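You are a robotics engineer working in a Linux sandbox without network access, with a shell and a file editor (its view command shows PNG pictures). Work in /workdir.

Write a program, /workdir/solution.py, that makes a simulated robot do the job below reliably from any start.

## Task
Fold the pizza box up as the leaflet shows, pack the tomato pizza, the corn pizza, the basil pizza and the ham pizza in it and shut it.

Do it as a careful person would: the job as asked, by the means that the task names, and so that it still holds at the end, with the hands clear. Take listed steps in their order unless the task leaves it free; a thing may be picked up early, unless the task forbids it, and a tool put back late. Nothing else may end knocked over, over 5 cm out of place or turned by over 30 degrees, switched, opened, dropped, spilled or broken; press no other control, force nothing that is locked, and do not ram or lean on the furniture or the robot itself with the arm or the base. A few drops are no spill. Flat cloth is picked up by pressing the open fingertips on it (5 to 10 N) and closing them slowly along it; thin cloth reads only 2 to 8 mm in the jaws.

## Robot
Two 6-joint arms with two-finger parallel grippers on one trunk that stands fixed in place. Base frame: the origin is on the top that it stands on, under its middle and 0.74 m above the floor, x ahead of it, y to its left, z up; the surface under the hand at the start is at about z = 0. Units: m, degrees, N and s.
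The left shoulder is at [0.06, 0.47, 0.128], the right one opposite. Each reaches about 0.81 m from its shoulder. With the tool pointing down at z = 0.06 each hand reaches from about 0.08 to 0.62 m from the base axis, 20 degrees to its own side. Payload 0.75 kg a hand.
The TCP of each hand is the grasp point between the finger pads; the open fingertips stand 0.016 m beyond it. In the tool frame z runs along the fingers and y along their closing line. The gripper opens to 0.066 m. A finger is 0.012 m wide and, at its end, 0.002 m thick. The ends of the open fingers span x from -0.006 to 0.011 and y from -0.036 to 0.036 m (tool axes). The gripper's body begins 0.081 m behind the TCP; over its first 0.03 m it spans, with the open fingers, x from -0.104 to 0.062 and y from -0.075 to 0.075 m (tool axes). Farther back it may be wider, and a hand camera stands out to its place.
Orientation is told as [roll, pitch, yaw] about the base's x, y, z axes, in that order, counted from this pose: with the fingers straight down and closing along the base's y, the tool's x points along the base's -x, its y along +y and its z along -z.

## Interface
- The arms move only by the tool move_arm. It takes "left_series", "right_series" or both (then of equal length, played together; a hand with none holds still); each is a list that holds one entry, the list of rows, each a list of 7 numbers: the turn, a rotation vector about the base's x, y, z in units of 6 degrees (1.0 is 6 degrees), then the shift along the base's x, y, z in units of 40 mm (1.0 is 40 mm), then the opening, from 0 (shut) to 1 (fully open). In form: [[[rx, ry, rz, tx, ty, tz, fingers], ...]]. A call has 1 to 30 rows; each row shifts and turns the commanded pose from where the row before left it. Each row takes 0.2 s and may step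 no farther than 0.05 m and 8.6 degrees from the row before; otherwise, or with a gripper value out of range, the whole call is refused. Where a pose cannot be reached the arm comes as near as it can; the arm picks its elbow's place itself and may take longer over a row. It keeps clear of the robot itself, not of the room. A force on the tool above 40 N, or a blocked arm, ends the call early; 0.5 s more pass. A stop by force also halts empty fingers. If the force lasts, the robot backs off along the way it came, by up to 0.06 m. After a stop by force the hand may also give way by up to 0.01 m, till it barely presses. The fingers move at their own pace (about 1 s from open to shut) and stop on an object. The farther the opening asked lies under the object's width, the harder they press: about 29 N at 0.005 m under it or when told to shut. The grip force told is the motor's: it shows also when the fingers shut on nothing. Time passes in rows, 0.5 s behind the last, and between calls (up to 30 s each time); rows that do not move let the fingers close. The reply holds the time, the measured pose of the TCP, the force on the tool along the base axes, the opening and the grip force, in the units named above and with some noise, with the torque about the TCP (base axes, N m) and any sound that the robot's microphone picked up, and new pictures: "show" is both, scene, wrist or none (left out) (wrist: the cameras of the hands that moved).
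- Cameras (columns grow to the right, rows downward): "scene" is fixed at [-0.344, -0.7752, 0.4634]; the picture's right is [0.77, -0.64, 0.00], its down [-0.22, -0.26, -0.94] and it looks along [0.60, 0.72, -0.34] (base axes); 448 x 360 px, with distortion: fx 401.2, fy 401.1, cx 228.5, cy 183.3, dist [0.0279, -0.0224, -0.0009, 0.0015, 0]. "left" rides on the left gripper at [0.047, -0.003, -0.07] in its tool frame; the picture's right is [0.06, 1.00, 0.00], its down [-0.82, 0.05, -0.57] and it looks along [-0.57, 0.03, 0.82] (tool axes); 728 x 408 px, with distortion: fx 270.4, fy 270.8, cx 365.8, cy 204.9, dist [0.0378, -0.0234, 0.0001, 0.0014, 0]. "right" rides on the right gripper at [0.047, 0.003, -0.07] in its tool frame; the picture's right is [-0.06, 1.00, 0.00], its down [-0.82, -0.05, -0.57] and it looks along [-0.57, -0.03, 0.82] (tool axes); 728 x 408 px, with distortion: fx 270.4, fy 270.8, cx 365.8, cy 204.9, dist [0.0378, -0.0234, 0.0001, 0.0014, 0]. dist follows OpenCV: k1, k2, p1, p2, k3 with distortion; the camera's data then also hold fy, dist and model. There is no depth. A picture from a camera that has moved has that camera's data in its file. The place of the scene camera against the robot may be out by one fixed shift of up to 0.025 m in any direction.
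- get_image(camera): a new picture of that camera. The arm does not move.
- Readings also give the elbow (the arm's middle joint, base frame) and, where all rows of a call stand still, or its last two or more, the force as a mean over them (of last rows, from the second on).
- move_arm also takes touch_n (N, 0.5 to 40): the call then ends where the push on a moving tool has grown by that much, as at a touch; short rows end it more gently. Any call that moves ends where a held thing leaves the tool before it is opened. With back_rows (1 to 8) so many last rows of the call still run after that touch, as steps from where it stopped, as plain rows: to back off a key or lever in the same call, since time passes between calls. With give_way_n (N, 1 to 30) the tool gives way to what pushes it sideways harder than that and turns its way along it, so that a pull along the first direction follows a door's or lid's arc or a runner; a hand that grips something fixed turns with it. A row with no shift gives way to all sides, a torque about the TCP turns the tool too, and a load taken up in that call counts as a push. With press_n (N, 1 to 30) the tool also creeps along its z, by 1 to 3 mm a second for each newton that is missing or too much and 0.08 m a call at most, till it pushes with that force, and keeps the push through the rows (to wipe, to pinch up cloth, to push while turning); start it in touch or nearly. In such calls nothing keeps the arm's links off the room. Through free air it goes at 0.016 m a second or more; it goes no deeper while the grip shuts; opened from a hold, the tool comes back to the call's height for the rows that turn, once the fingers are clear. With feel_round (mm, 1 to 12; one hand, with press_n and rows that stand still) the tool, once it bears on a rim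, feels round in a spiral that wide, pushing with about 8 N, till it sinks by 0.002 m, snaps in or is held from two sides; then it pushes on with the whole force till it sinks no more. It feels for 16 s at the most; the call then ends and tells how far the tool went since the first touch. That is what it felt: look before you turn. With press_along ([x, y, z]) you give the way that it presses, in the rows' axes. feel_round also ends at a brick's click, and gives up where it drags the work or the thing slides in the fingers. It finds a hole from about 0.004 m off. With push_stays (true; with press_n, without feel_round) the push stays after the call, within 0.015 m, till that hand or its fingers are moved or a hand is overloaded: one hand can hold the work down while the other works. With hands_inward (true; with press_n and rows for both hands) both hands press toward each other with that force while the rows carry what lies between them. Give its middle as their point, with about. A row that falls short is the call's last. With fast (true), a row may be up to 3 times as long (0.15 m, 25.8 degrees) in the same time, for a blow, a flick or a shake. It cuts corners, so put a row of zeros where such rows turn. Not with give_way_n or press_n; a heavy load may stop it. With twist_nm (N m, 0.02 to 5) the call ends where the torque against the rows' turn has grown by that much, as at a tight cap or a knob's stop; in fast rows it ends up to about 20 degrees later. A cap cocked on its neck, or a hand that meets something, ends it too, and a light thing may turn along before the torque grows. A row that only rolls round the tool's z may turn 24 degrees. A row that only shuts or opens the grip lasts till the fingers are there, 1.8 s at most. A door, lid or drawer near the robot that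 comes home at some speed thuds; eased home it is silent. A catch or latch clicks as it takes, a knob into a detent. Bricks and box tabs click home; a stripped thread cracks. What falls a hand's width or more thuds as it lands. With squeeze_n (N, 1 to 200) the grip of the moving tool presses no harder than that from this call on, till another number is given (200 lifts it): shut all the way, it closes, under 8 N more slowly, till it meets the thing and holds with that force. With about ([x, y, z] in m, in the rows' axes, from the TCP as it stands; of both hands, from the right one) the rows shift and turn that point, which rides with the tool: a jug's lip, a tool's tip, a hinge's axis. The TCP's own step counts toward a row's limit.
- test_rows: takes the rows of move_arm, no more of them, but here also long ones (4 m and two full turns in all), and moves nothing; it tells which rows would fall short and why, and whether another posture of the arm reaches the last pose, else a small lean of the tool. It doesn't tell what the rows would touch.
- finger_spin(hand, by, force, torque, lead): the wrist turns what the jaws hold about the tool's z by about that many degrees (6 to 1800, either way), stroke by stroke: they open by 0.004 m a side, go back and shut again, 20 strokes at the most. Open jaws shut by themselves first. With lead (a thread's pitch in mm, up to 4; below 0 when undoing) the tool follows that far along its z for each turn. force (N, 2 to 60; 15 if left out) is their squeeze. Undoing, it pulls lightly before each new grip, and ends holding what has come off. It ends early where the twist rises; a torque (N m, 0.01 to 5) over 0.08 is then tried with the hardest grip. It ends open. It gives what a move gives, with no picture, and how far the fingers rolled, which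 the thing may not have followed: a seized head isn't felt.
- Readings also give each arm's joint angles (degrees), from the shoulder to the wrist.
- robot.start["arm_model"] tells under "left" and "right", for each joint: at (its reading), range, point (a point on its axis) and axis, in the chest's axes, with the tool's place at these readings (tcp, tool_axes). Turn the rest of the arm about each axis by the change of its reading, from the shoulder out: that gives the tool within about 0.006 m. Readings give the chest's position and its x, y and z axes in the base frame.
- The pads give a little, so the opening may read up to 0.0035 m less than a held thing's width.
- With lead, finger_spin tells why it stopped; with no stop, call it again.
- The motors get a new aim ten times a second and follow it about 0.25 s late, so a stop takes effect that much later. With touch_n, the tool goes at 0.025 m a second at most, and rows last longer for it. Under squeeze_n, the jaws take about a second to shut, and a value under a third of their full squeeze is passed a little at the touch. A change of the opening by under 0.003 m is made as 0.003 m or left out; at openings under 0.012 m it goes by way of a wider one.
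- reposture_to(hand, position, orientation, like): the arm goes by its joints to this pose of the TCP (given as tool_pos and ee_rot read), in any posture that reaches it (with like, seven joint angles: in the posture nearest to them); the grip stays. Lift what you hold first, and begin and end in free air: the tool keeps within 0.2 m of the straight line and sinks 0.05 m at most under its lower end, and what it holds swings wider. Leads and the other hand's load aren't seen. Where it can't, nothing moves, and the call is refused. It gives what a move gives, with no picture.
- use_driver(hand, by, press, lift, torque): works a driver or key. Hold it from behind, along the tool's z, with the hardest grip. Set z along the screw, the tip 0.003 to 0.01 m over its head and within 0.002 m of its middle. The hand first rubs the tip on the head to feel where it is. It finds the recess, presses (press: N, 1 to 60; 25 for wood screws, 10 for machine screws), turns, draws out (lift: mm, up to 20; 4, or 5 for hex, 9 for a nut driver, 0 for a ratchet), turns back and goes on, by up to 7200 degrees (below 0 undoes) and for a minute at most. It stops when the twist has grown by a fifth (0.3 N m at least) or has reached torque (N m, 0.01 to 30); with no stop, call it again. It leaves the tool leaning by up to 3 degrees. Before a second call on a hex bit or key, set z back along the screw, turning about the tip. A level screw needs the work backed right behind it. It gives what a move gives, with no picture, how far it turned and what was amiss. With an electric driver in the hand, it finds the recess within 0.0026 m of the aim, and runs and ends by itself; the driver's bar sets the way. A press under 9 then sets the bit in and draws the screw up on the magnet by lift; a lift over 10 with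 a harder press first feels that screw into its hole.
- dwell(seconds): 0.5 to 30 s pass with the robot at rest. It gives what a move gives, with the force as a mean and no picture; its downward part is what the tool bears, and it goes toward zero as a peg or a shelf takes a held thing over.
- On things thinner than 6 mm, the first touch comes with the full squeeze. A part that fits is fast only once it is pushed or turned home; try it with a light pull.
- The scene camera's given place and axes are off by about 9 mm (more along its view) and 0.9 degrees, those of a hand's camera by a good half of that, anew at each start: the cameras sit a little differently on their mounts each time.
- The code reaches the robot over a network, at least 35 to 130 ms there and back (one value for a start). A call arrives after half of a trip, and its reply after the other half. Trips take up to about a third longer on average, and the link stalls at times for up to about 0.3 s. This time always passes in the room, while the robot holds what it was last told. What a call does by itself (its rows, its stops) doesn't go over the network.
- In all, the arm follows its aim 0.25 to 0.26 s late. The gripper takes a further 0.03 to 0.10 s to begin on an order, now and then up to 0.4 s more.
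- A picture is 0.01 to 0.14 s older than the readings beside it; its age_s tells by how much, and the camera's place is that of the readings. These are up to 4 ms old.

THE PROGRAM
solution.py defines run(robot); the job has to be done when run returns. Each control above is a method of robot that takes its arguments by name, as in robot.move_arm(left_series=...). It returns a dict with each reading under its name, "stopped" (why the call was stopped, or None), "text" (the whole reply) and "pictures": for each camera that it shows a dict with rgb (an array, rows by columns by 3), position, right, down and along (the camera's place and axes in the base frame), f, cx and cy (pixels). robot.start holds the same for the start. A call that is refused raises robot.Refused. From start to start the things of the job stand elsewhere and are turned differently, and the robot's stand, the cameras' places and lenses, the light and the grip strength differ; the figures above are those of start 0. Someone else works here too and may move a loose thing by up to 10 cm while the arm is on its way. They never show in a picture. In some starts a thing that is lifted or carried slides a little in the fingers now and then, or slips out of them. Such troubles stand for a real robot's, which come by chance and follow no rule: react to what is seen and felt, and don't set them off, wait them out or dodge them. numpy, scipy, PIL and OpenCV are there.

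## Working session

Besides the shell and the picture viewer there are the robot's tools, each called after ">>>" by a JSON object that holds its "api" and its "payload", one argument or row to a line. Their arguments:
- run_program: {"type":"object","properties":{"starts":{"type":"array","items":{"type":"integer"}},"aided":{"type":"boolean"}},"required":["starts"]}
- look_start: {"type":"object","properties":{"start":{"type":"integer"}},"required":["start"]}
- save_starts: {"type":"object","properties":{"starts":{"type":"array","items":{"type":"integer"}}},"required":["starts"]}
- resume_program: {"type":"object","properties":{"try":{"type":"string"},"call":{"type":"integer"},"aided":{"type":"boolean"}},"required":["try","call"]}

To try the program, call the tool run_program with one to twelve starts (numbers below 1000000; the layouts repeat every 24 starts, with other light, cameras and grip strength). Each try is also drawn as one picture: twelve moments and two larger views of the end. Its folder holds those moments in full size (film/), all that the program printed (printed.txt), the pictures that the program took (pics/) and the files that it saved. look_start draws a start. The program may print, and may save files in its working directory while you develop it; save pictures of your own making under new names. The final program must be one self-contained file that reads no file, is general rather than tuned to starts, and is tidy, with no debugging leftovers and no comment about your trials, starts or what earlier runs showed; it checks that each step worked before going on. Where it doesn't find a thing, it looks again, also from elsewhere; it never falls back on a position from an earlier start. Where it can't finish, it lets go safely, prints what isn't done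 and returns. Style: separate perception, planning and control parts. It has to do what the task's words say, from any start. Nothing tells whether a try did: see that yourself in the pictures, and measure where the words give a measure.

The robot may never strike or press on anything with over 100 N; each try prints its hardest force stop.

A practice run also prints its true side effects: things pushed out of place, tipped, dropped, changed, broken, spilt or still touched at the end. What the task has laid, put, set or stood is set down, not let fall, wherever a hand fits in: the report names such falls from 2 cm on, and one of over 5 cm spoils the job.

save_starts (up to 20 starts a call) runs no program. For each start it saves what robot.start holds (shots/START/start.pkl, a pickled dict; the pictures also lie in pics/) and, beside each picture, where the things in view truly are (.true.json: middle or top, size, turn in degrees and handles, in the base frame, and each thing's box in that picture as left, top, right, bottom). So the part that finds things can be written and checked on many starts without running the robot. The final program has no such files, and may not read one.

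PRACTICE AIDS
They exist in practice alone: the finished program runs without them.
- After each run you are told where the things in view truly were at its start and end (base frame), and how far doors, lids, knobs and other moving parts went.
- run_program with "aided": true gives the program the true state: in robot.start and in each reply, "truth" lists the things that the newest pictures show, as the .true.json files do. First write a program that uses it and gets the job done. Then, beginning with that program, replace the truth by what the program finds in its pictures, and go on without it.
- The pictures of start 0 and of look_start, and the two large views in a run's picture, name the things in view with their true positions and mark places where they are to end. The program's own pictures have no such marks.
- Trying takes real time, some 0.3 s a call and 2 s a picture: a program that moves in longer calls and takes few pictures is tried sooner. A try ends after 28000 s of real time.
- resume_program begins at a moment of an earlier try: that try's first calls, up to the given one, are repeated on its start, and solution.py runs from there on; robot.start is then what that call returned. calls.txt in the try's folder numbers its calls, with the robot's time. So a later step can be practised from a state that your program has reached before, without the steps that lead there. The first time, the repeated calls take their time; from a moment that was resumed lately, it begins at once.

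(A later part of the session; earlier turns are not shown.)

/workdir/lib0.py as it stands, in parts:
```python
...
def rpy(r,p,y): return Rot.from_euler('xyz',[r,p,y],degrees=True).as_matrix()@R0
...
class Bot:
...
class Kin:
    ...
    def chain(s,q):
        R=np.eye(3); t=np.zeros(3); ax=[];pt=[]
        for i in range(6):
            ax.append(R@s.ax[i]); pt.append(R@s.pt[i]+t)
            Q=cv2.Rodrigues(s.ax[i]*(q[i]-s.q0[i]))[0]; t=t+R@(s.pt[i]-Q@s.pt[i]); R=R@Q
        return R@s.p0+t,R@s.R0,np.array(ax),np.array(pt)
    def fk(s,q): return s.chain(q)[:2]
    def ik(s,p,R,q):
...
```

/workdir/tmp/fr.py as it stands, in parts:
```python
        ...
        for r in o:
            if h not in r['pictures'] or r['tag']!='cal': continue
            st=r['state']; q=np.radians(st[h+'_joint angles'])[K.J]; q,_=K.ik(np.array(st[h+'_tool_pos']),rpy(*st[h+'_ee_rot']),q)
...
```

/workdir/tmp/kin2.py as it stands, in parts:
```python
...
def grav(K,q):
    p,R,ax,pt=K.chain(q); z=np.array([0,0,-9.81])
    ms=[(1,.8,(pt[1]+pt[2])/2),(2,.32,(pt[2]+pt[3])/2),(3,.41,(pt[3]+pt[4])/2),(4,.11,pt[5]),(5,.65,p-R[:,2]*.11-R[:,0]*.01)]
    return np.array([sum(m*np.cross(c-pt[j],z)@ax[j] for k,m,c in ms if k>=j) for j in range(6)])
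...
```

```bash
cd /workdir; cat runs/008*/log.txt | cut -c1-600
```

```text
2 3:-0.2(-1.2) 6:-0.1(-1.7) 9:2.4(-1.0) 12:4.8(-0.7) 15:7.0(-1.6) 12:7.4(-0.7) 9:7.8(-0.2) 6:8.2(0.6) 3:6.5(0.1) 0:5.1(0.2) -3:1.8(0.1) -6:1.4(0.8) -9:0.4(0.3) -12:-1.9(0.4) -15:-4.3(1.4) -12:-5.0(0.7) -9:-5.6(0.5) -6:-5.5(-0.7) -3:-5.6(-0.4) 0:-5.0(-1.3) [-2.  -3.4 -5. ]
1 3:0.4(-2.4) 6:3.6(-4.0) 9:7.3(-4.0) 12:10.4(-4.9) 15:12.5(-3.5) 12:13.6(0.9) 9:11.1(2.9) 6:8.7(3.1) 3:5.3(3.2) 0:2.6(3.6) -3:-0.4(3.4) -6:-3.2(4.5) -9:-5.3(3.7) -12:-10.0(2.8) -15:-12.6(3.6) -12:-13.6(-1.0) -9:-10.5(-2.0) -6:-7.2(-3.9) -3:-4.6(-3.2) 0:-2.2(-3.2) [-2.4 -2.2  4.8]
0 3:-1.7(-0.7) 6:-0.7(-0.6) 9:2.8(-1.4) 12:5.4(-1.8) 15:8.3(-1.4) 12:8.5(-0.2) 9:8.6(-0.4) 6:6.0(0.6) 3:2.8(0.1) 0:-0.7(1.3) -3:-3.8(1.1) -6:-6.7(1.4) -9:-9.9(1.3) -12:-13.6(1.3) -15:-15.1(0.5) -12:-15.1(0.8) -9:-15.1(0.3) -6:-13.1(0.3) -3:-9.6(0.6) 0:-6.2(-1.1) [-6.2 -1.6 -3. ]
dither 2 1 [-4.1  1.3  9.9] [-3.9  1.   8.3] [-3.2  0.1  4.8] [-0.7, -1.8, 0.4]
dither 2 -1 [-3.9 -2.2 -9.8] [-4.2 -1.9 -8.7] [-3.7 -0.2 -3.5] [0.3, -0.2, -0.6]
dither 1 1 [-6.4  2.1 -3.9] [-5.6  0.2 -4.6] [-4.7 -0.6 -4. ] [0.2, 1.0, -0.6]
dither 1 -1 [-2.  -2.5  5.3] [-2.2 -1.1  5.6] [-2.1  0.4  3.3] [0.1, -1.4, 0.2]
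touch [ -0.7   3.2 -47. ] [0.2012, 0.0378, 0.0209] [0.0, 0.5, 2.1] stopped in row 7 (right hand): the force on the tool changed by as much as was asked; the commanded pose now lies on the row's line, as far along as the tool got 3.299999999999997
time: 80.0
left_tool_pos: [0.2898, 0.3626, 0.3184]
left_ee_rot: [0.3, 0.8, 0.1]
left_wrist_force: [0.3, -0.2, 0.1]
left_moment: [0.02, -0.02, 0.02]
left_gripper_width: 0.0661
left_finger_force: 0.2
left_joint angles: [25.0, -17.0, 0.0, 90.4, 0.0, 107.5, 25.0]
left_elbow: [0.0319, 0.4829, 0.432]
right_tool_pos: [0.2012, 0.0378, 0.0209]
right_ee_rot: [1.4, -10.1, 74.7]
right_wrist_force: [0.0, 0.5, 2.1]
right_moment: [0.07, -0.01, 0.02]
right_gripper_width: 0.0
right_finger_force: 23.9
right_joint angles: [73.9, 34.5, 0.0, 80.0, 1.9, 55.5, -2.0]
right_elbow: [0.1212, -0.26, 0.342]
right joints allow a turn about the tool's z of: [170.0, -170.0]
chest position: [-0.0, 0.0, 0.1279]
chest axes: [[1.0, 0.0, 0.0], [0.0, 1.0, 0.0], [0.0, 0.0, 1.0]]
stopped in row 7 (right hand): the force on the tool changed by as much as was asked; the commanded pose now lies on the row's line, as far along as the tool got
0 [ -0.7   2.9 -46.9] [1.3, -10.0, 74.8] [0.9, 0.0, 0.7]
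-3 [ -0.7   2.8 -46.9] [1.3, -10.0, 74.8] [0.5, -1.6, 0.5]
-3 [ -0.5   3.9 -47.1] [1.3, -10.4, 74.8] [-0.4, 0.3, 0.4]
-3 [ -0.2   4.8 -47.2] [1.3, -10.7, 74.8] [0.3, -0.2, 2.3]
-3 [  0.3   6.  -47.4] [1.3, -11.0, 74.8] [-0.8, -2.9, 9.4]
-3 [  0.8   6.9 -47.4] [1.2, -11.3, 74.8] [-0.4, -3.1, 11.0]
3 [  0.7   6.9 -47.4] [1.2, -11.3, 74.8] [0.3, -1.6, 9.8]
3 [  0.7   6.9 -47.3] [1.2, -11.3, 74.8] [0.8, 0.2, 6.5]
3 [  0.3   6.2 -47.3] [1.2, -11.1, 74.8] [0.3, 1.7, 4.2]
3 [ -0.2   4.5 -47.3] [1.2, -10.5, 74.8] [0.5, 0.4, 2.7]
3 [ -0.5   2.9 -47.3] [1.3, -10.1, 74.8] [0.4, -0.4, 2.0]
3 [ -1.1   2.  -47.2] [1.3, -9.8, 74.8] [-0.7, 0.7, 0.5]
3 [ -1.5   0.9 -47.2] [1.3, -9.4, 74.8] [1.2, 1.3, 0.2]
3 [ -1.9  -1.2 -47. ] [1.3, -8.9, 74.8] [-0.3, 0.6, -0.3]
3 [ -2.4  -2.3 -47. ] [1.3, -8.4, 74.8] [0.2, -0.2, -1.6]
press [  0.3   6.9 -47.5] [-0.7, -5.5, 9.5] None
{'right_still pressing with': 6, "right joints allow a turn about the tool's z of": [170.0, -170.0]}
[0.2022, 0.0415, 0.0205] [-0.2, -2.0, 6.7]
0 [  0.3   6.9 -47.4] [-1.0, -3.5, 7.2]
3 [  0.3   6.9 -47.4] [-0.1, -0.5, 4.5]
3 [ -0.3   6.2 -47.1] [0.1, 1.2, 2.9]
3 [ -0.8   4.1 -47.3] [0.2, -0.7, 1.5]
```

```bash
cd /workdir; cat > solution.py <<'E'
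import sys; sys.path.insert(0,'/workdir')
from lib0 import *
def run(robot):
    b=Bot(robot); rng=np.random.default_rng(0); K={h:Kin(robot.start,h) for h in b.cmd}; q={}; log=[]
    for h,m in (('left',1),('right',-1)):
        p=np.array([0.2,0.25*m,0.2]); 
        b.last=robot.reposture_to(hand=h,position=list(p),orientation=[0,0,-60*m]); b.cmd[h]=(p,rpy(0,0,-60*m))
        print(b.last[h+'_tool_pos'],b.last[h+'_ee_rot'],b.last['time'])
        q[h],_=K[h].ik(p,b.cmd[h][1],np.radians(b.last[h+'_joint angles'])[K[h].J])
    for cen in ([50,0,100,0,75,0],[45,30,60,10,60,20],[55,15,105,-20,30,-50]):
      cen=np.radians(cen)
      for i in range(35):
        rows={}
        for h in q:
            qn=cen+np.radians(rng.uniform(-2.5,2.5,6)) if i%5 else (q[h] if i else cen)
            p,R=K[h].fk(qn); rows[h+'_series']=[b.rows(h,p,R,1,n=12 if i==0 else 3)]; b.cmd[h]=(p,R); q[h]=qn
        b.last=robot.move_arm(**rows)
        log.append((dict(q),{k:v for k,v in b.last.items() if k not in('pictures','truth')}))
    pickle.dump((robot.start,log),open('out.pkl','wb'))
E
cat > tmp/fr2.py <<'E'
import pickle,cv2,numpy as np,sys,glob
sys.path.insert(0,'.')
from lib0 import *
from scipy.optimize import least_squares
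exec(open('tmp/kin2.py').read().split("def grav")[1].split("for (s,h)")[0].join(["def grav",""]))
np.set_printoptions(suppress=True,linewidth=200,precision=2)
im=np.full((1200,1500,3),255,np.uint8); row=0
for f in sorted(glob.glob('runs/009*/out.pkl')):
    start,log=pickle.load(open(f,'rb'))
    for h in ('left','right'):
        K=Kin(start,h); QC=np.array([l[0][h] for l in log]); Q=np.array([K.ik(np.array(l[1][h+'_tool_pos']),rpy(*l[1][h+'_ee_rot']),l[0][h])[0] for l in log]); G=np.array([grav(K,q) for q in Q])
        QC=np.degrees(QC); Q=np.degrees(Q); print(f,h,[l[1]['stopped'] for l in log if l[1]['stopped']])
        for j in range(6):
            e=(QC-Q)[1:,j]; dq=np.diff(Q[:,j]); g=G[1:,j]; k=abs(dq)>.5
            A=np.c_[np.sign(dq),np.sign(dq)*abs(g),g,np.ones_like(g)][k]; x=np.linalg.solve(A.T@A+np.diag([0,.1,.1,0]),A.T@e[k])
            print('  j',j,'dead,dead/Nm,sag/Nm,const',x,'rms',(A@x-e[k]).std().round(2),'g',g.min().round(2),g.max().round(2))
            cv2.line(im,(j*250,row*300+150),(j*250+240,row*300+150),(0,0,0)); cv2.line(im,(j*250+125,row*300+50),(j*250+125,row*300+250),(0,0,0))
            for i in range(len(e)): cv2.circle(im,(int(j*250+125+np.clip(dq[i],-4.5,4.5)*25),int(row*300+150-e[i]*100)),2,[(255,0,0),(0,160,0),(0,0,255)][(i+1)//35],-1)
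        row+=1
cv2.imwrite('tmp/a.png',im)
E
```

```text
(no output)
```

>>> {"api": "run_program", "payload": {
  "starts": [19,8],
  "aided": true
}}

```text
start 19: the program ran to its end; ended at 131 s after 107 calls; force stops 0; side effects: none; picture: runs/009_start19/film.png
truly, at the start (base frame, m): pizza box middle [0.186, -0.108, 0.002], turned -177.0 degrees; tomato pizza middle [0.101, 0.175, 0.021], turned 89.0 degrees; pizza box inside top [0.186, -0.11, 0.003], turned -177.0 degrees; corn pizza middle [0.108, 0.269, 0.021], turned 172.0 degrees; basil pizza middle [0.004, 0.276, 0.021], turned -92.0 degrees; ham pizza middle [-0.003, 0.183, 0.021], turned -7.0 degrees; pizza box left front ear middle [0.291, 0.015, 0.002], turned to -0.0 degrees (shut 90.0, open 0.0); pizza box left side middle [0.297, -0.102, 0.002], turned to 0.0 degrees (shut 90.0, open 0.0); pizza box front wall middle [0.179, 0.008, 0.002], turned to -0.0 degrees (shut 90.0, open 0.0); pizza box wall top middle [0.178, 0.036, 0.002], turned to -0.0 degrees (shut 90.0, open 0.0); pizza box inner wall middle [0.176, 0.064, 0.002], turned to 0.0 degrees (shut 90.0, open 0.0); pizza box right front ear middle [0.068, 0.003, 0.002], turned to -0.0 degrees (shut 90.0, open 0.0); pizza box left back ear middle [0.304, -0.218, 0.002], turned to 0.0 degrees (shut 90.0, open 0.0); pizza box right side middle [0.074, -0.115, 0.002], turned to 0.0 degrees (shut 90.0, open 0.0); pizza box back wall middle [0.192, -0.225, 0.002], turned to -0.0 degrees (shut 90.0, open 0.0); pizza box right back ear middle [0.081, -0.231, 0.002], turned to 0.0 degrees (shut 90.0, open 0.0)
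truly, at the end (base frame, m): pizza box middle [0.186, -0.108, 0.002], turned -177.0 degrees; tomato pizza middle [0.101, 0.175, 0.021], turned 89.0 degrees; pizza box inside top [0.186, -0.11, 0.003], turned -177.0 degrees; corn pizza middle [0.108, 0.269, 0.021], turned 172.0 degrees; basil pizza middle [0.004, 0.276, 0.021], turned -92.0 degrees; ham pizza middle [-0.003, 0.183, 0.021], turned -7.0 degrees; pizza box left side middle [0.297, -0.102, 0.002], turned to 0.0 degrees (shut 90.0, open 0.0); pizza box left front ear middle [0.291, 0.015, 0.002], turned to -0.0 degrees (shut 90.0, open 0.0); pizza box left back ear middle [0.304, -0.218, 0.002], turned to 0.0 degrees (shut 90.0, open 0.0); pizza box front wall middle [0.179, 0.008, 0.002], turned to -0.0 degrees (shut 90.0, open 0.0); pizza box inner wall middle [0.176, 0.064, 0.002], turned to 0.0 degrees (shut 90.0, open 0.0); pizza box wall top middle [0.178, 0.036, 0.002], turned to -0.0 degrees (shut 90.0, open 0.0); pizza box back wall middle [0.192, -0.225, 0.002], turned to -0.0 degrees (shut 90.0, open 0.0); pizza box left lid wing middle [0.3, -0.334, 0.002], turned to 0.0 degrees (shut 90.0, open 0.0); pizza box right side middle [0.074, -0.115, 0.002], turned to 0.0 degrees (shut 90.0, open 0.0); pizza box right front ear middle [0.068, 0.003, 0.002], turned to -0.0 degrees (shut 90.0, open 0.0)
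truly, parts that move: pizza box left front ear turns from 90 (shut) to 0 (open) degrees: -0 at the start, -0 to -0 on the way, -0 at the end; pizza box left side turns from 90 (shut) to 0 (open) degrees: 0 at the start, 0 to 0 on the way, 0 at the end; pizza box front wall turns from 90 (shut) to 0 (open) degrees: -0 at the start, -0 to -0 on the way, -0 at the end; pizza box wall top turns from 90 (shut) to 0 (open) degrees: -0 at the start, -0 to -0 on the way, -0 at the end; pizza box inner wall turns from 90 (shut) to 0 (open) degrees: 0 at the start, 0 to 0 on the way, 0 at the end; pizza box right front ear turns from 90 (shut) to 0 (open) degrees: -0 at the start, -0 to -0 on the way, -0 at the end; pizza box left back ear turns from 90 (shut) to 0 (open) degrees: 0 at the start, 0 to 0 on the way, 0 at the end; pizza box right side turns from 90 (shut) to 0 (open) degrees: 0 at the start, 0 to 0 on the way, 0 at the end
[0.2011, 0.2502, 0.1961] [-0.1, 1.0, -59.1] 1.4
[0.1997, -0.2484, 0.1961] [0.0, 0.9, 59.7] 3.8

start 8: the program ran to its end; ended at 132 s after 107 calls; force stops 0; side effects: none; picture: runs/009_start8/film.png
truly, at the start (base frame, m): pizza box middle [0.188, -0.023, 0.002], turned -176.0 degrees; tomato pizza middle [0.212, 0.225, 0.021], turned 90.0 degrees; pizza box inside top [0.188, -0.025, 0.003], turned -176.0 degrees; corn pizza middle [0.216, 0.319, 0.021], turned 173.0 degrees; basil pizza middle [0.113, 0.324, 0.021], turned -91.0 degrees; ham pizza middle [0.108, 0.23, 0.021], turned -6.0 degrees; pizza box left side middle [0.299, -0.015, 0.002], turned to 0.0 degrees (shut 90.0, open 0.0); pizza box left front ear middle [0.29, 0.102, 0.002], turned to -0.0 degrees (shut 90.0, open 0.0); pizza box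 front wall middle [0.179, 0.093, 0.002], turned to -0.0 degrees (shut 90.0, open 0.0); pizza box left back ear middle [0.307, -0.131, 0.002], turned to 0.0 degrees (shut 90.0, open 0.0); pizza box wall top middle [0.177, 0.121, 0.002], turned to -0.0 degrees (shut 90.0, open 0.0); pizza box back wall middle [0.196, -0.14, 0.002], turned to -0.0 degrees (shut 90.0, open 0.0); pizza box inner wall middle [0.175, 0.149, 0.002], turned to 0.0 degrees (shut 90.0, open 0.0); pizza box right side middle [0.076, -0.031, 0.002], turned to 0.0 degrees (shut 90.0, open 0.0); pizza box right front ear middle [0.068, 0.086, 0.002], turned to -0.0 degrees (shut 90.0, open 0.0); pizza box right back ear middle [0.085, -0.147, 0.002], turned to 0.0 degrees (shut 90.0, open 0.0)
truly, at the end (base frame, m): pizza box middle [0.188, -0.023, 0.002], turned -176.0 degrees; tomato pizza middle [0.212, 0.225, 0.021], turned 90.0 degrees; pizza box inside top [0.188, -0.025, 0.003], turned -176.0 degrees; corn pizza middle [0.216, 0.319, 0.021], turned 173.0 degrees; basil pizza middle [0.113, 0.324, 0.021], turned -91.0 degrees; ham pizza middle [0.108, 0.23, 0.021], turned -6.0 degrees; pizza box left back ear middle [0.307, -0.131, 0.002], turned to 0.0 degrees (shut 90.0, open 0.0); pizza box left side middle [0.299, -0.015, 0.002], turned to 0.0 degrees (shut 90.0, open 0.0); pizza box left front ear middle [0.29, 0.102, 0.002], turned to -0.0 degrees (shut 90.0, open 0.0); pizza box left lid wing middle [0.306, -0.247, 0.002], turned to 0.0 degrees (shut 90.0, open 0.0); pizza box back wall middle [0.196, -0.14, 0.002], turned to -0.0 degrees (shut 90.0, open 0.0); pizza box front wall middle [0.179, 0.093, 0.002], turned to -0.0 degrees (shut 90.0, open 0.0); pizza box wall top middle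 [0.177, 0.121, 0.002], turned to -0.0 degrees (shut 90.0, open 0.0); pizza box inner wall middle [0.175, 0.149, 0.002], turned to 0.0 degrees (shut 90.0, open 0.0); pizza box lid middle [0.204, -0.251, 0.002], turned to 0.0 degrees (shut 90.0, open 0.0); pizza box right back ear middle [0.085, -0.147, 0.002], turned to 0.0 degrees (shut 90.0, open 0.0)
truly, parts that move: pizza box left side turns from 90 (shut) to 0 (open) degrees: 0 at the start, 0 to 0 on the way, 0 at the end; pizza box left front ear turns from 90 (shut) to 0 (open) degrees: -0 at the start, -0 to -0 on the way, -0 at the end; pizza box front wall turns from 90 (shut) to 0 (open) degrees: -0 at the start, -0 to -0 on the way, -0 at the end; pizza box left back ear turns from 90 (shut) to 0 (open) degrees: 0 at the start, 0 to 0 on the way, 0 at the end; pizza box wall top turns from 90 (shut) to 0 (open) degrees: -0 at the start, -0 to -0 on the way, -0 at the end; pizza box back wall turns from 90 (shut) to 0 (open) degrees: -0 at the start, -0 to -0 on the way, -0 at the end; pizza box inner wall turns from 90 (shut) to 0 (open) degrees: 0 at the start, 0 to 0 on the way, 0 at the end; pizza box right side turns from 90 (shut) to 0 (open) degrees: 0 at the start, 0 to 0 on the way, 0 at the end
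[0.2015, 0.2507, 0.195] [-0.1, 1.1, -59.3] 1.4
[0.1988, -0.2486, 0.1954] [-0.1, 1.3, 59.9] 4.0
```

```bash
cd /workdir; python3 tmp/fr2.py
```

```text
runs/009_start19/out.pkl left []
  j 0 dead,dead/Nm,sag/Nm,const [0.35 0.   0.   0.47] rms 1.01 g 0.0 0.0
  j 1 dead,dead/Nm,sag/Nm,const [ 0.57  0.   -0.18  0.01] rms 0.31 g 4.61 7.86
  j 2 dead,dead/Nm,sag/Nm,const [-0.34  0.24 -0.81  2.3 ] rms 0.37 g 3.21 3.95
  j 3 dead,dead/Nm,sag/Nm,const [ 0.12 -0.09 -4.06  0.17] rms 0.38 g -0.09 0.06
  j 4 dead,dead/Nm,sag/Nm,const [ 0.07  0.29 -0.49 -0.02] rms 0.3 g 0.05 0.39
  j 5 dead,dead/Nm,sag/Nm,const [ 0.35 -0.4  -0.44  0.06] rms 0.33 g -0.04 0.02
runs/009_start19/out.pkl right []
  j 0 dead,dead/Nm,sag/Nm,const [0.37 0.   0.   0.18] rms 0.57 g 0.0 0.0
  j 1 dead,dead/Nm,sag/Nm,const [ 0.71 -0.02 -0.06 -0.5 ] rms 0.35 g 4.62 7.85
  j 2 dead,dead/Nm,sag/Nm,const [ 0.46  0.03 -0.15 -0.07] rms 0.28 g 3.27 3.96
  j 3 dead,dead/Nm,sag/Nm,const [ 0.14  0.11 -2.18 -0.01] rms 0.31 g -0.09 0.07
  j 4 dead,dead/Nm,sag/Nm,const [ 0.15  0.03 -1.05  0.02] rms 0.37 g 0.05 0.4
  j 5 dead,dead/Nm,sag/Nm,const [ 0.28 -0.47  0.38 -0.01] rms 0.31 g -0.04 0.02
runs/009_start8/out.pkl left []
  j 0 dead,dead/Nm,sag/Nm,const [0.32 0.   0.   0.14] rms 0.53 g 0.0 0.0
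  j 1 dead,dead/Nm,sag/Nm,const [ 0.4   0.03 -0.23  0.3 ] rms 0.28 g 4.58 7.86
  j 2 dead,dead/Nm,sag/Nm,const [-1.51  0.53 -0.62  1.7 ] rms 0.36 g 3.21 3.95
  j 3 dead,dead/Nm,sag/Nm,const [ 0.07 -0.21 -2.24  0.23] rms 0.36 g -0.1 0.07
  j 4 dead,dead/Nm,sag/Nm,const [ 0.02  0.61 -1.63  0.04] rms 0.35 g 0.04 0.39
  j 5 dead,dead/Nm,sag/Nm,const [0.26 0.04 0.99 0.  ] rms 0.32 g -0.04 0.02
runs/009_start8/out.pkl right []
  j 0 dead,dead/Nm,sag/Nm,const [0.37 0.   0.   0.56] rms 0.99 g 0.0 0.0
  j 1 dead,dead/Nm,sag/Nm,const [ 0.47  0.03 -0.08 -0.5 ] rms 0.29 g 4.63 7.9
  j 2 dead,dead/Nm,sag/Nm,const [-1.38  0.55  0.08 -0.7 ] rms 0.35 g 3.27 3.97
  j 3 dead,dead/Nm,sag/Nm,const [ 0.14  0.47 -2.92 -0.01] rms 0.45 g -0.1 0.07
  j 4 dead,dead/Nm,sag/Nm,const [ 0.14 -0.06 -0.34 -0.06] rms 0.33 g 0.05 0.41
  j 5 dead,dead/Nm,sag/Nm,const [ 0.27 -0.35 -0.77  0.06] rms 0.31 g -0.04 0.02
```

View /workdir/tmp/a.png

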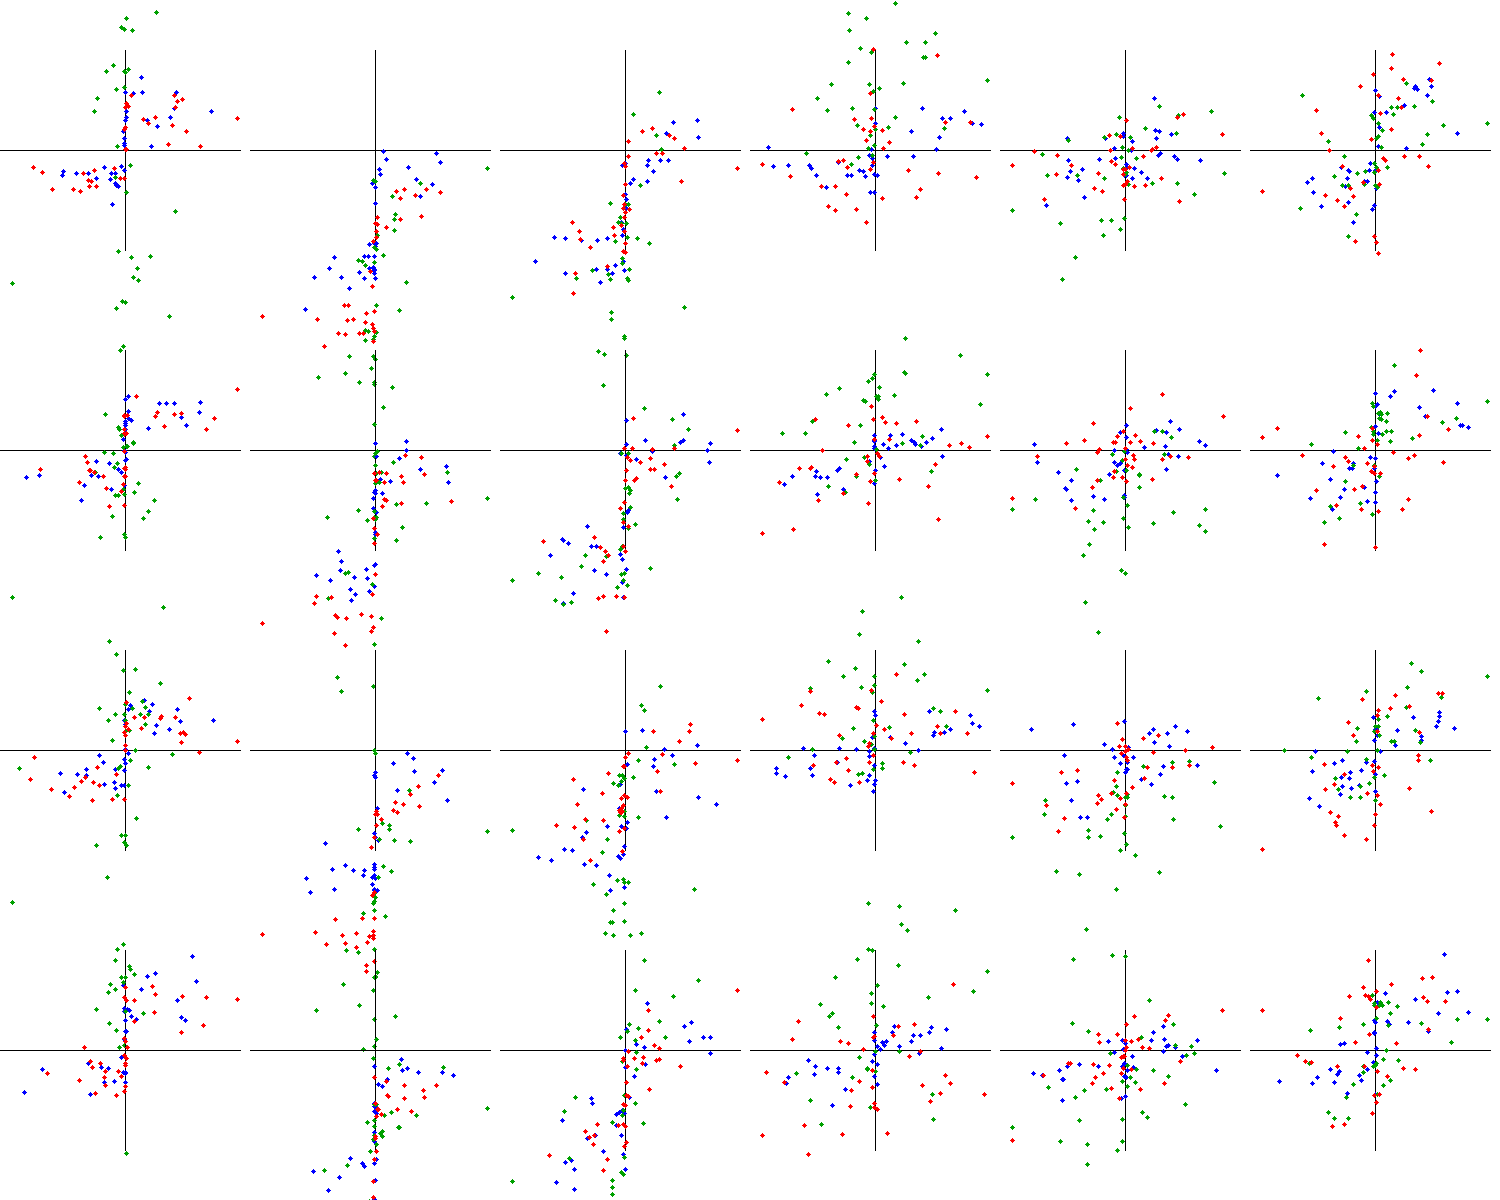

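```bash
cd /workdir; cat > tmp/fr3.py <<'E'
exec(open('tmp/fr2.py').read().split("im=np.full")[0])
im=np.full((1200,1500,3),255,np.uint8)
f='runs/009_start19/out.pkl'
start,log=pickle.load(open(f,'rb')); h='right'
log=log[:35]+log[70:]
K=Kin(start,h); QC=np.array([l[0][h] for l in log]); Q=np.array([K.ik(np.array(l[1][h+'_tool_pos']),rpy(*l[1][h+'_ee_rot']),l[0][h])[0] for l in log])
QC=np.degrees(QC); Q=np.degrees(Q); QR=np.array([l[1][h+'_joint angles'] for l in log])[:,K.J]
print((Q-QR).std(0))
for j in range(6):
    for k in (0,1):
        s=slice(35*k,35*k+35); c=QC[s,j].mean()
        for A,col in((QC,(255,0,0)),(QR,(0,0,255))):
            pts=np.int32(np.c_[np.arange(35)*21+k*750+10,j*200+100-(A[s,j]-c)*30]); cv2.polylines(im,[pts],False,col,1,cv2.LINE_AA)
            for p in pts: cv2.circle(im,tuple(map(int,p)),2,col,-1)
cv2.imwrite('tmp/a.png',im)
E
python3 tmp/fr3.py
```

```text
[0.04 0.04 0.04 0.06 0.05 0.06]
```

View /workdir/tmp/a.png

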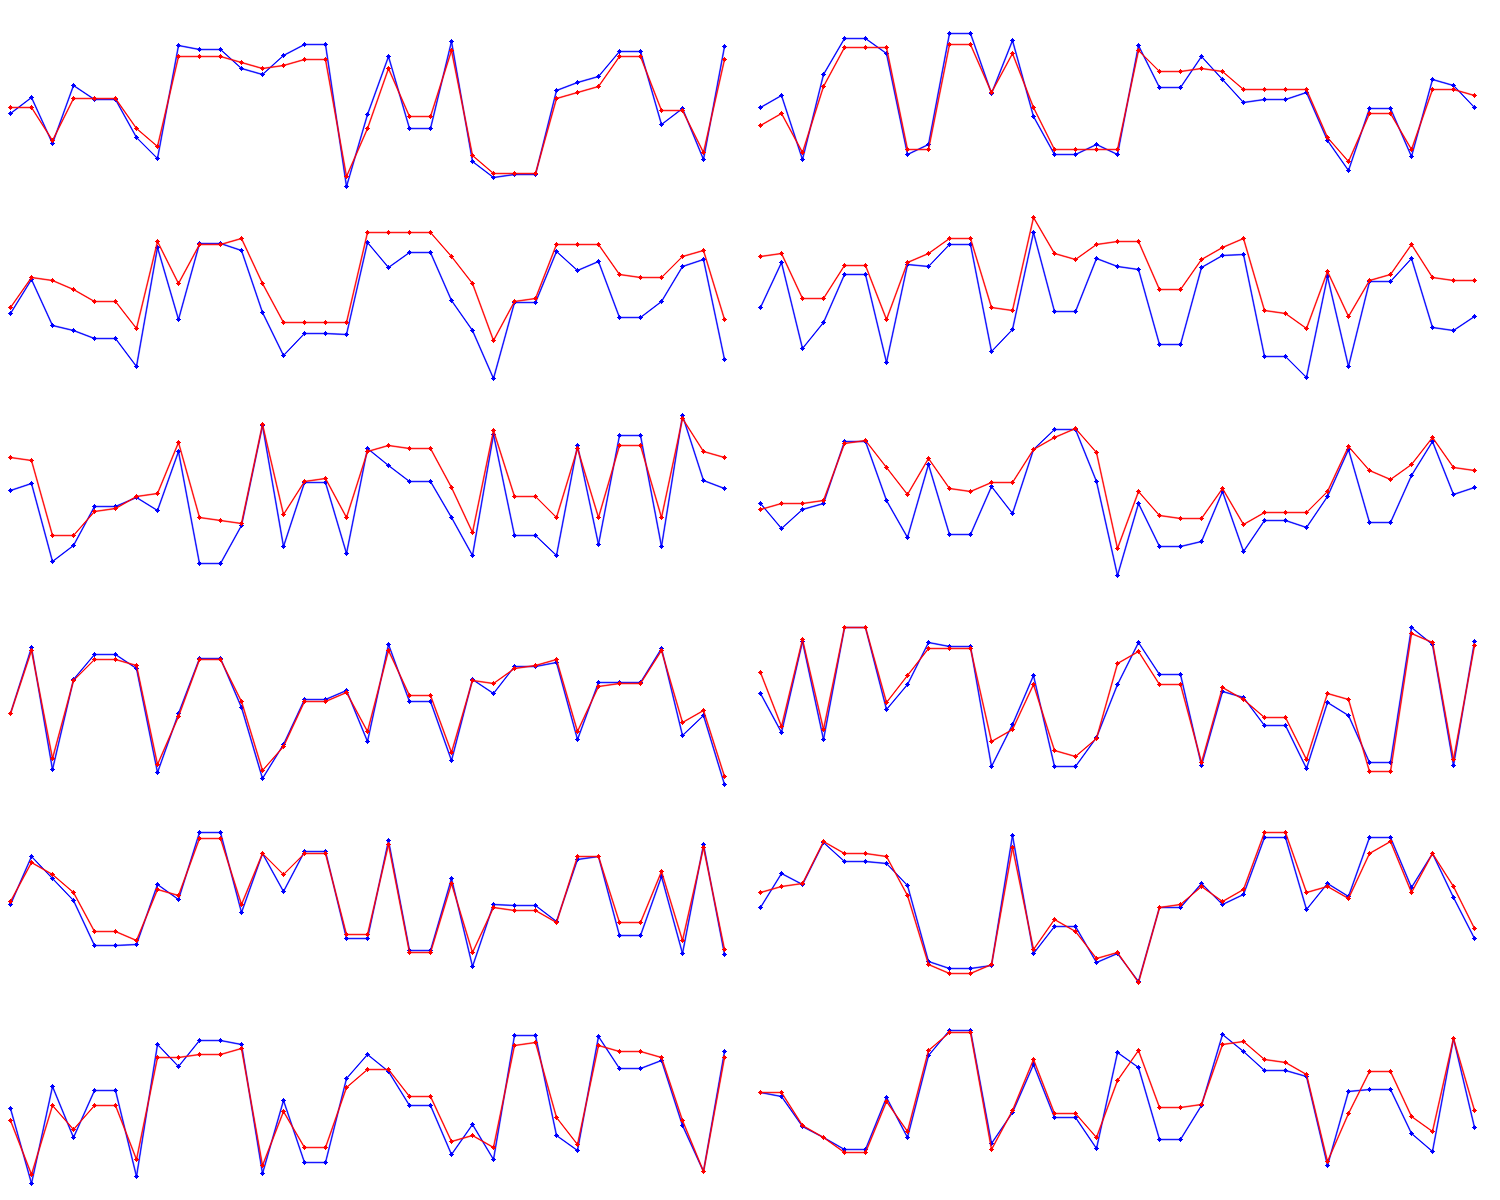

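```bash
cd /workdir; cat > tmp/fr4.py <<'E'
exec(open('tmp/fr2.py').read().split("im=np.full")[0])
for f in sorted(glob.glob('runs/009*/out.pkl')):
  start,log=pickle.load(open(f,'rb'))
  log=log[:35]+(log[70:] if 0 else [])
  for h in ('left','right'):
    K=Kin(start,h); E=[];T=[]
    for qc,st in log:
        q=K.ik(np.array(st[h+'_tool_pos']),rpy(*st[h+'_ee_rot']),qc[h])[0]
        a,A,ax,pt=K.chain(q); Jm=np.r_[np.cross(ax,a-pt).T,ax.T]
        T.append(Jm.T@np.r_[st[h+'_wrist_force'],st[h+'_moment']]); E.append(qc[h]-q)
    E=np.array(E);T=np.array(T)
    print(h,[(round(np.polyfit(E[:,j],T[:,j],1)[0]),round(np.corrcoef(E[:,j],T[:,j])[0,1],2)) for j in range(6)],T.std(0))
print(set(k for l in pickle.load(open(f,'rb'))[1] for k in l[1]))
print([l[1]['text'].split('\n')[-1] for l in pickle.load(open(f,'rb'))[1][35:42]])
E
python3 tmp/fr4.py | sed 's/np.float64//g'
```

```text
left [(-14, (-0.43)), (-14, (-0.37)), (-53, (-0.81)), (0, (0.02)), (0, (-0.0)), (-3, (-0.55))] [0.2  0.33 0.57 0.12 0.31 0.04]
right [(-13, (-0.34)), (-5, (-0.16)), (-60, (-0.87)), (-3, (-0.08)), (50, (0.5)), (-4, (-0.74))] [0.2  0.28 0.68 0.11 0.39 0.03]
left [(-13, (-0.29)), (-6, (-0.21)), (-47, (-0.7)), (-14, (-0.43)), (0, (-0.0)), (-5, (-0.74))] [0.22 0.24 0.53 0.12 0.29 0.03]
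right [(-11, (-0.45)), (-13, (-0.35)), (-57, (-0.81)), (-10, (-0.35)), (25, (0.21)), (-3, (-0.59))] [0.16 0.32 0.65 0.1  0.38 0.03]
{'time', 'left_mean force', 'left_tool_pos', 'right_ee_rot', 'left_finger_force', 'stopped', 'left_wrist_force', 'left_gripper_width', 'right_joint angles', 'right_gripper_width', 'left_joint angles', 'right_finger_force', 'left_elbow', 'chest position', 'chest axes', 'right_tool_pos', 'left_ee_rot', 'right_elbow', "right joints allow a turn about the tool's z of", 'right_mean force', 'text', 'right_wrist_force', 'right_moment', 'left_moment', "left joints allow a turn about the tool's z of"}
['chest axes: [[1.0, 0.0, 0.0], [0.0, 1.0, 0.0], [0.0, 0.0, 1.0]]', 'chest axes: [[1.0, 0.0, 0.0], [0.0, 1.0, 0.0], [0.0, 0.0, 1.0]]', 'chest axes: [[1.0, 0.0, 0.0], [0.0, 1.0, 0.0], [0.0, 0.0, 1.0]]', 'chest axes: [[1.0, 0.0, 0.0], [0.0, 1.0, 0.0], [0.0, 0.0, 1.0]]', 'chest axes: [[1.0, 0.0, 0.0], [0.0, 1.0, 0.0], [0.0, 0.0, 1.0]]', 'chest axes: [[1.0, 0.0, 0.0], [0.0, 1.0, 0.0], [0.0, 0.0, 1.0]]', 'chest axes: [[1.0, 0.0, 0.0], [0.0, 1.0, 0.0], [0.0, 0.0, 1.0]]']
```

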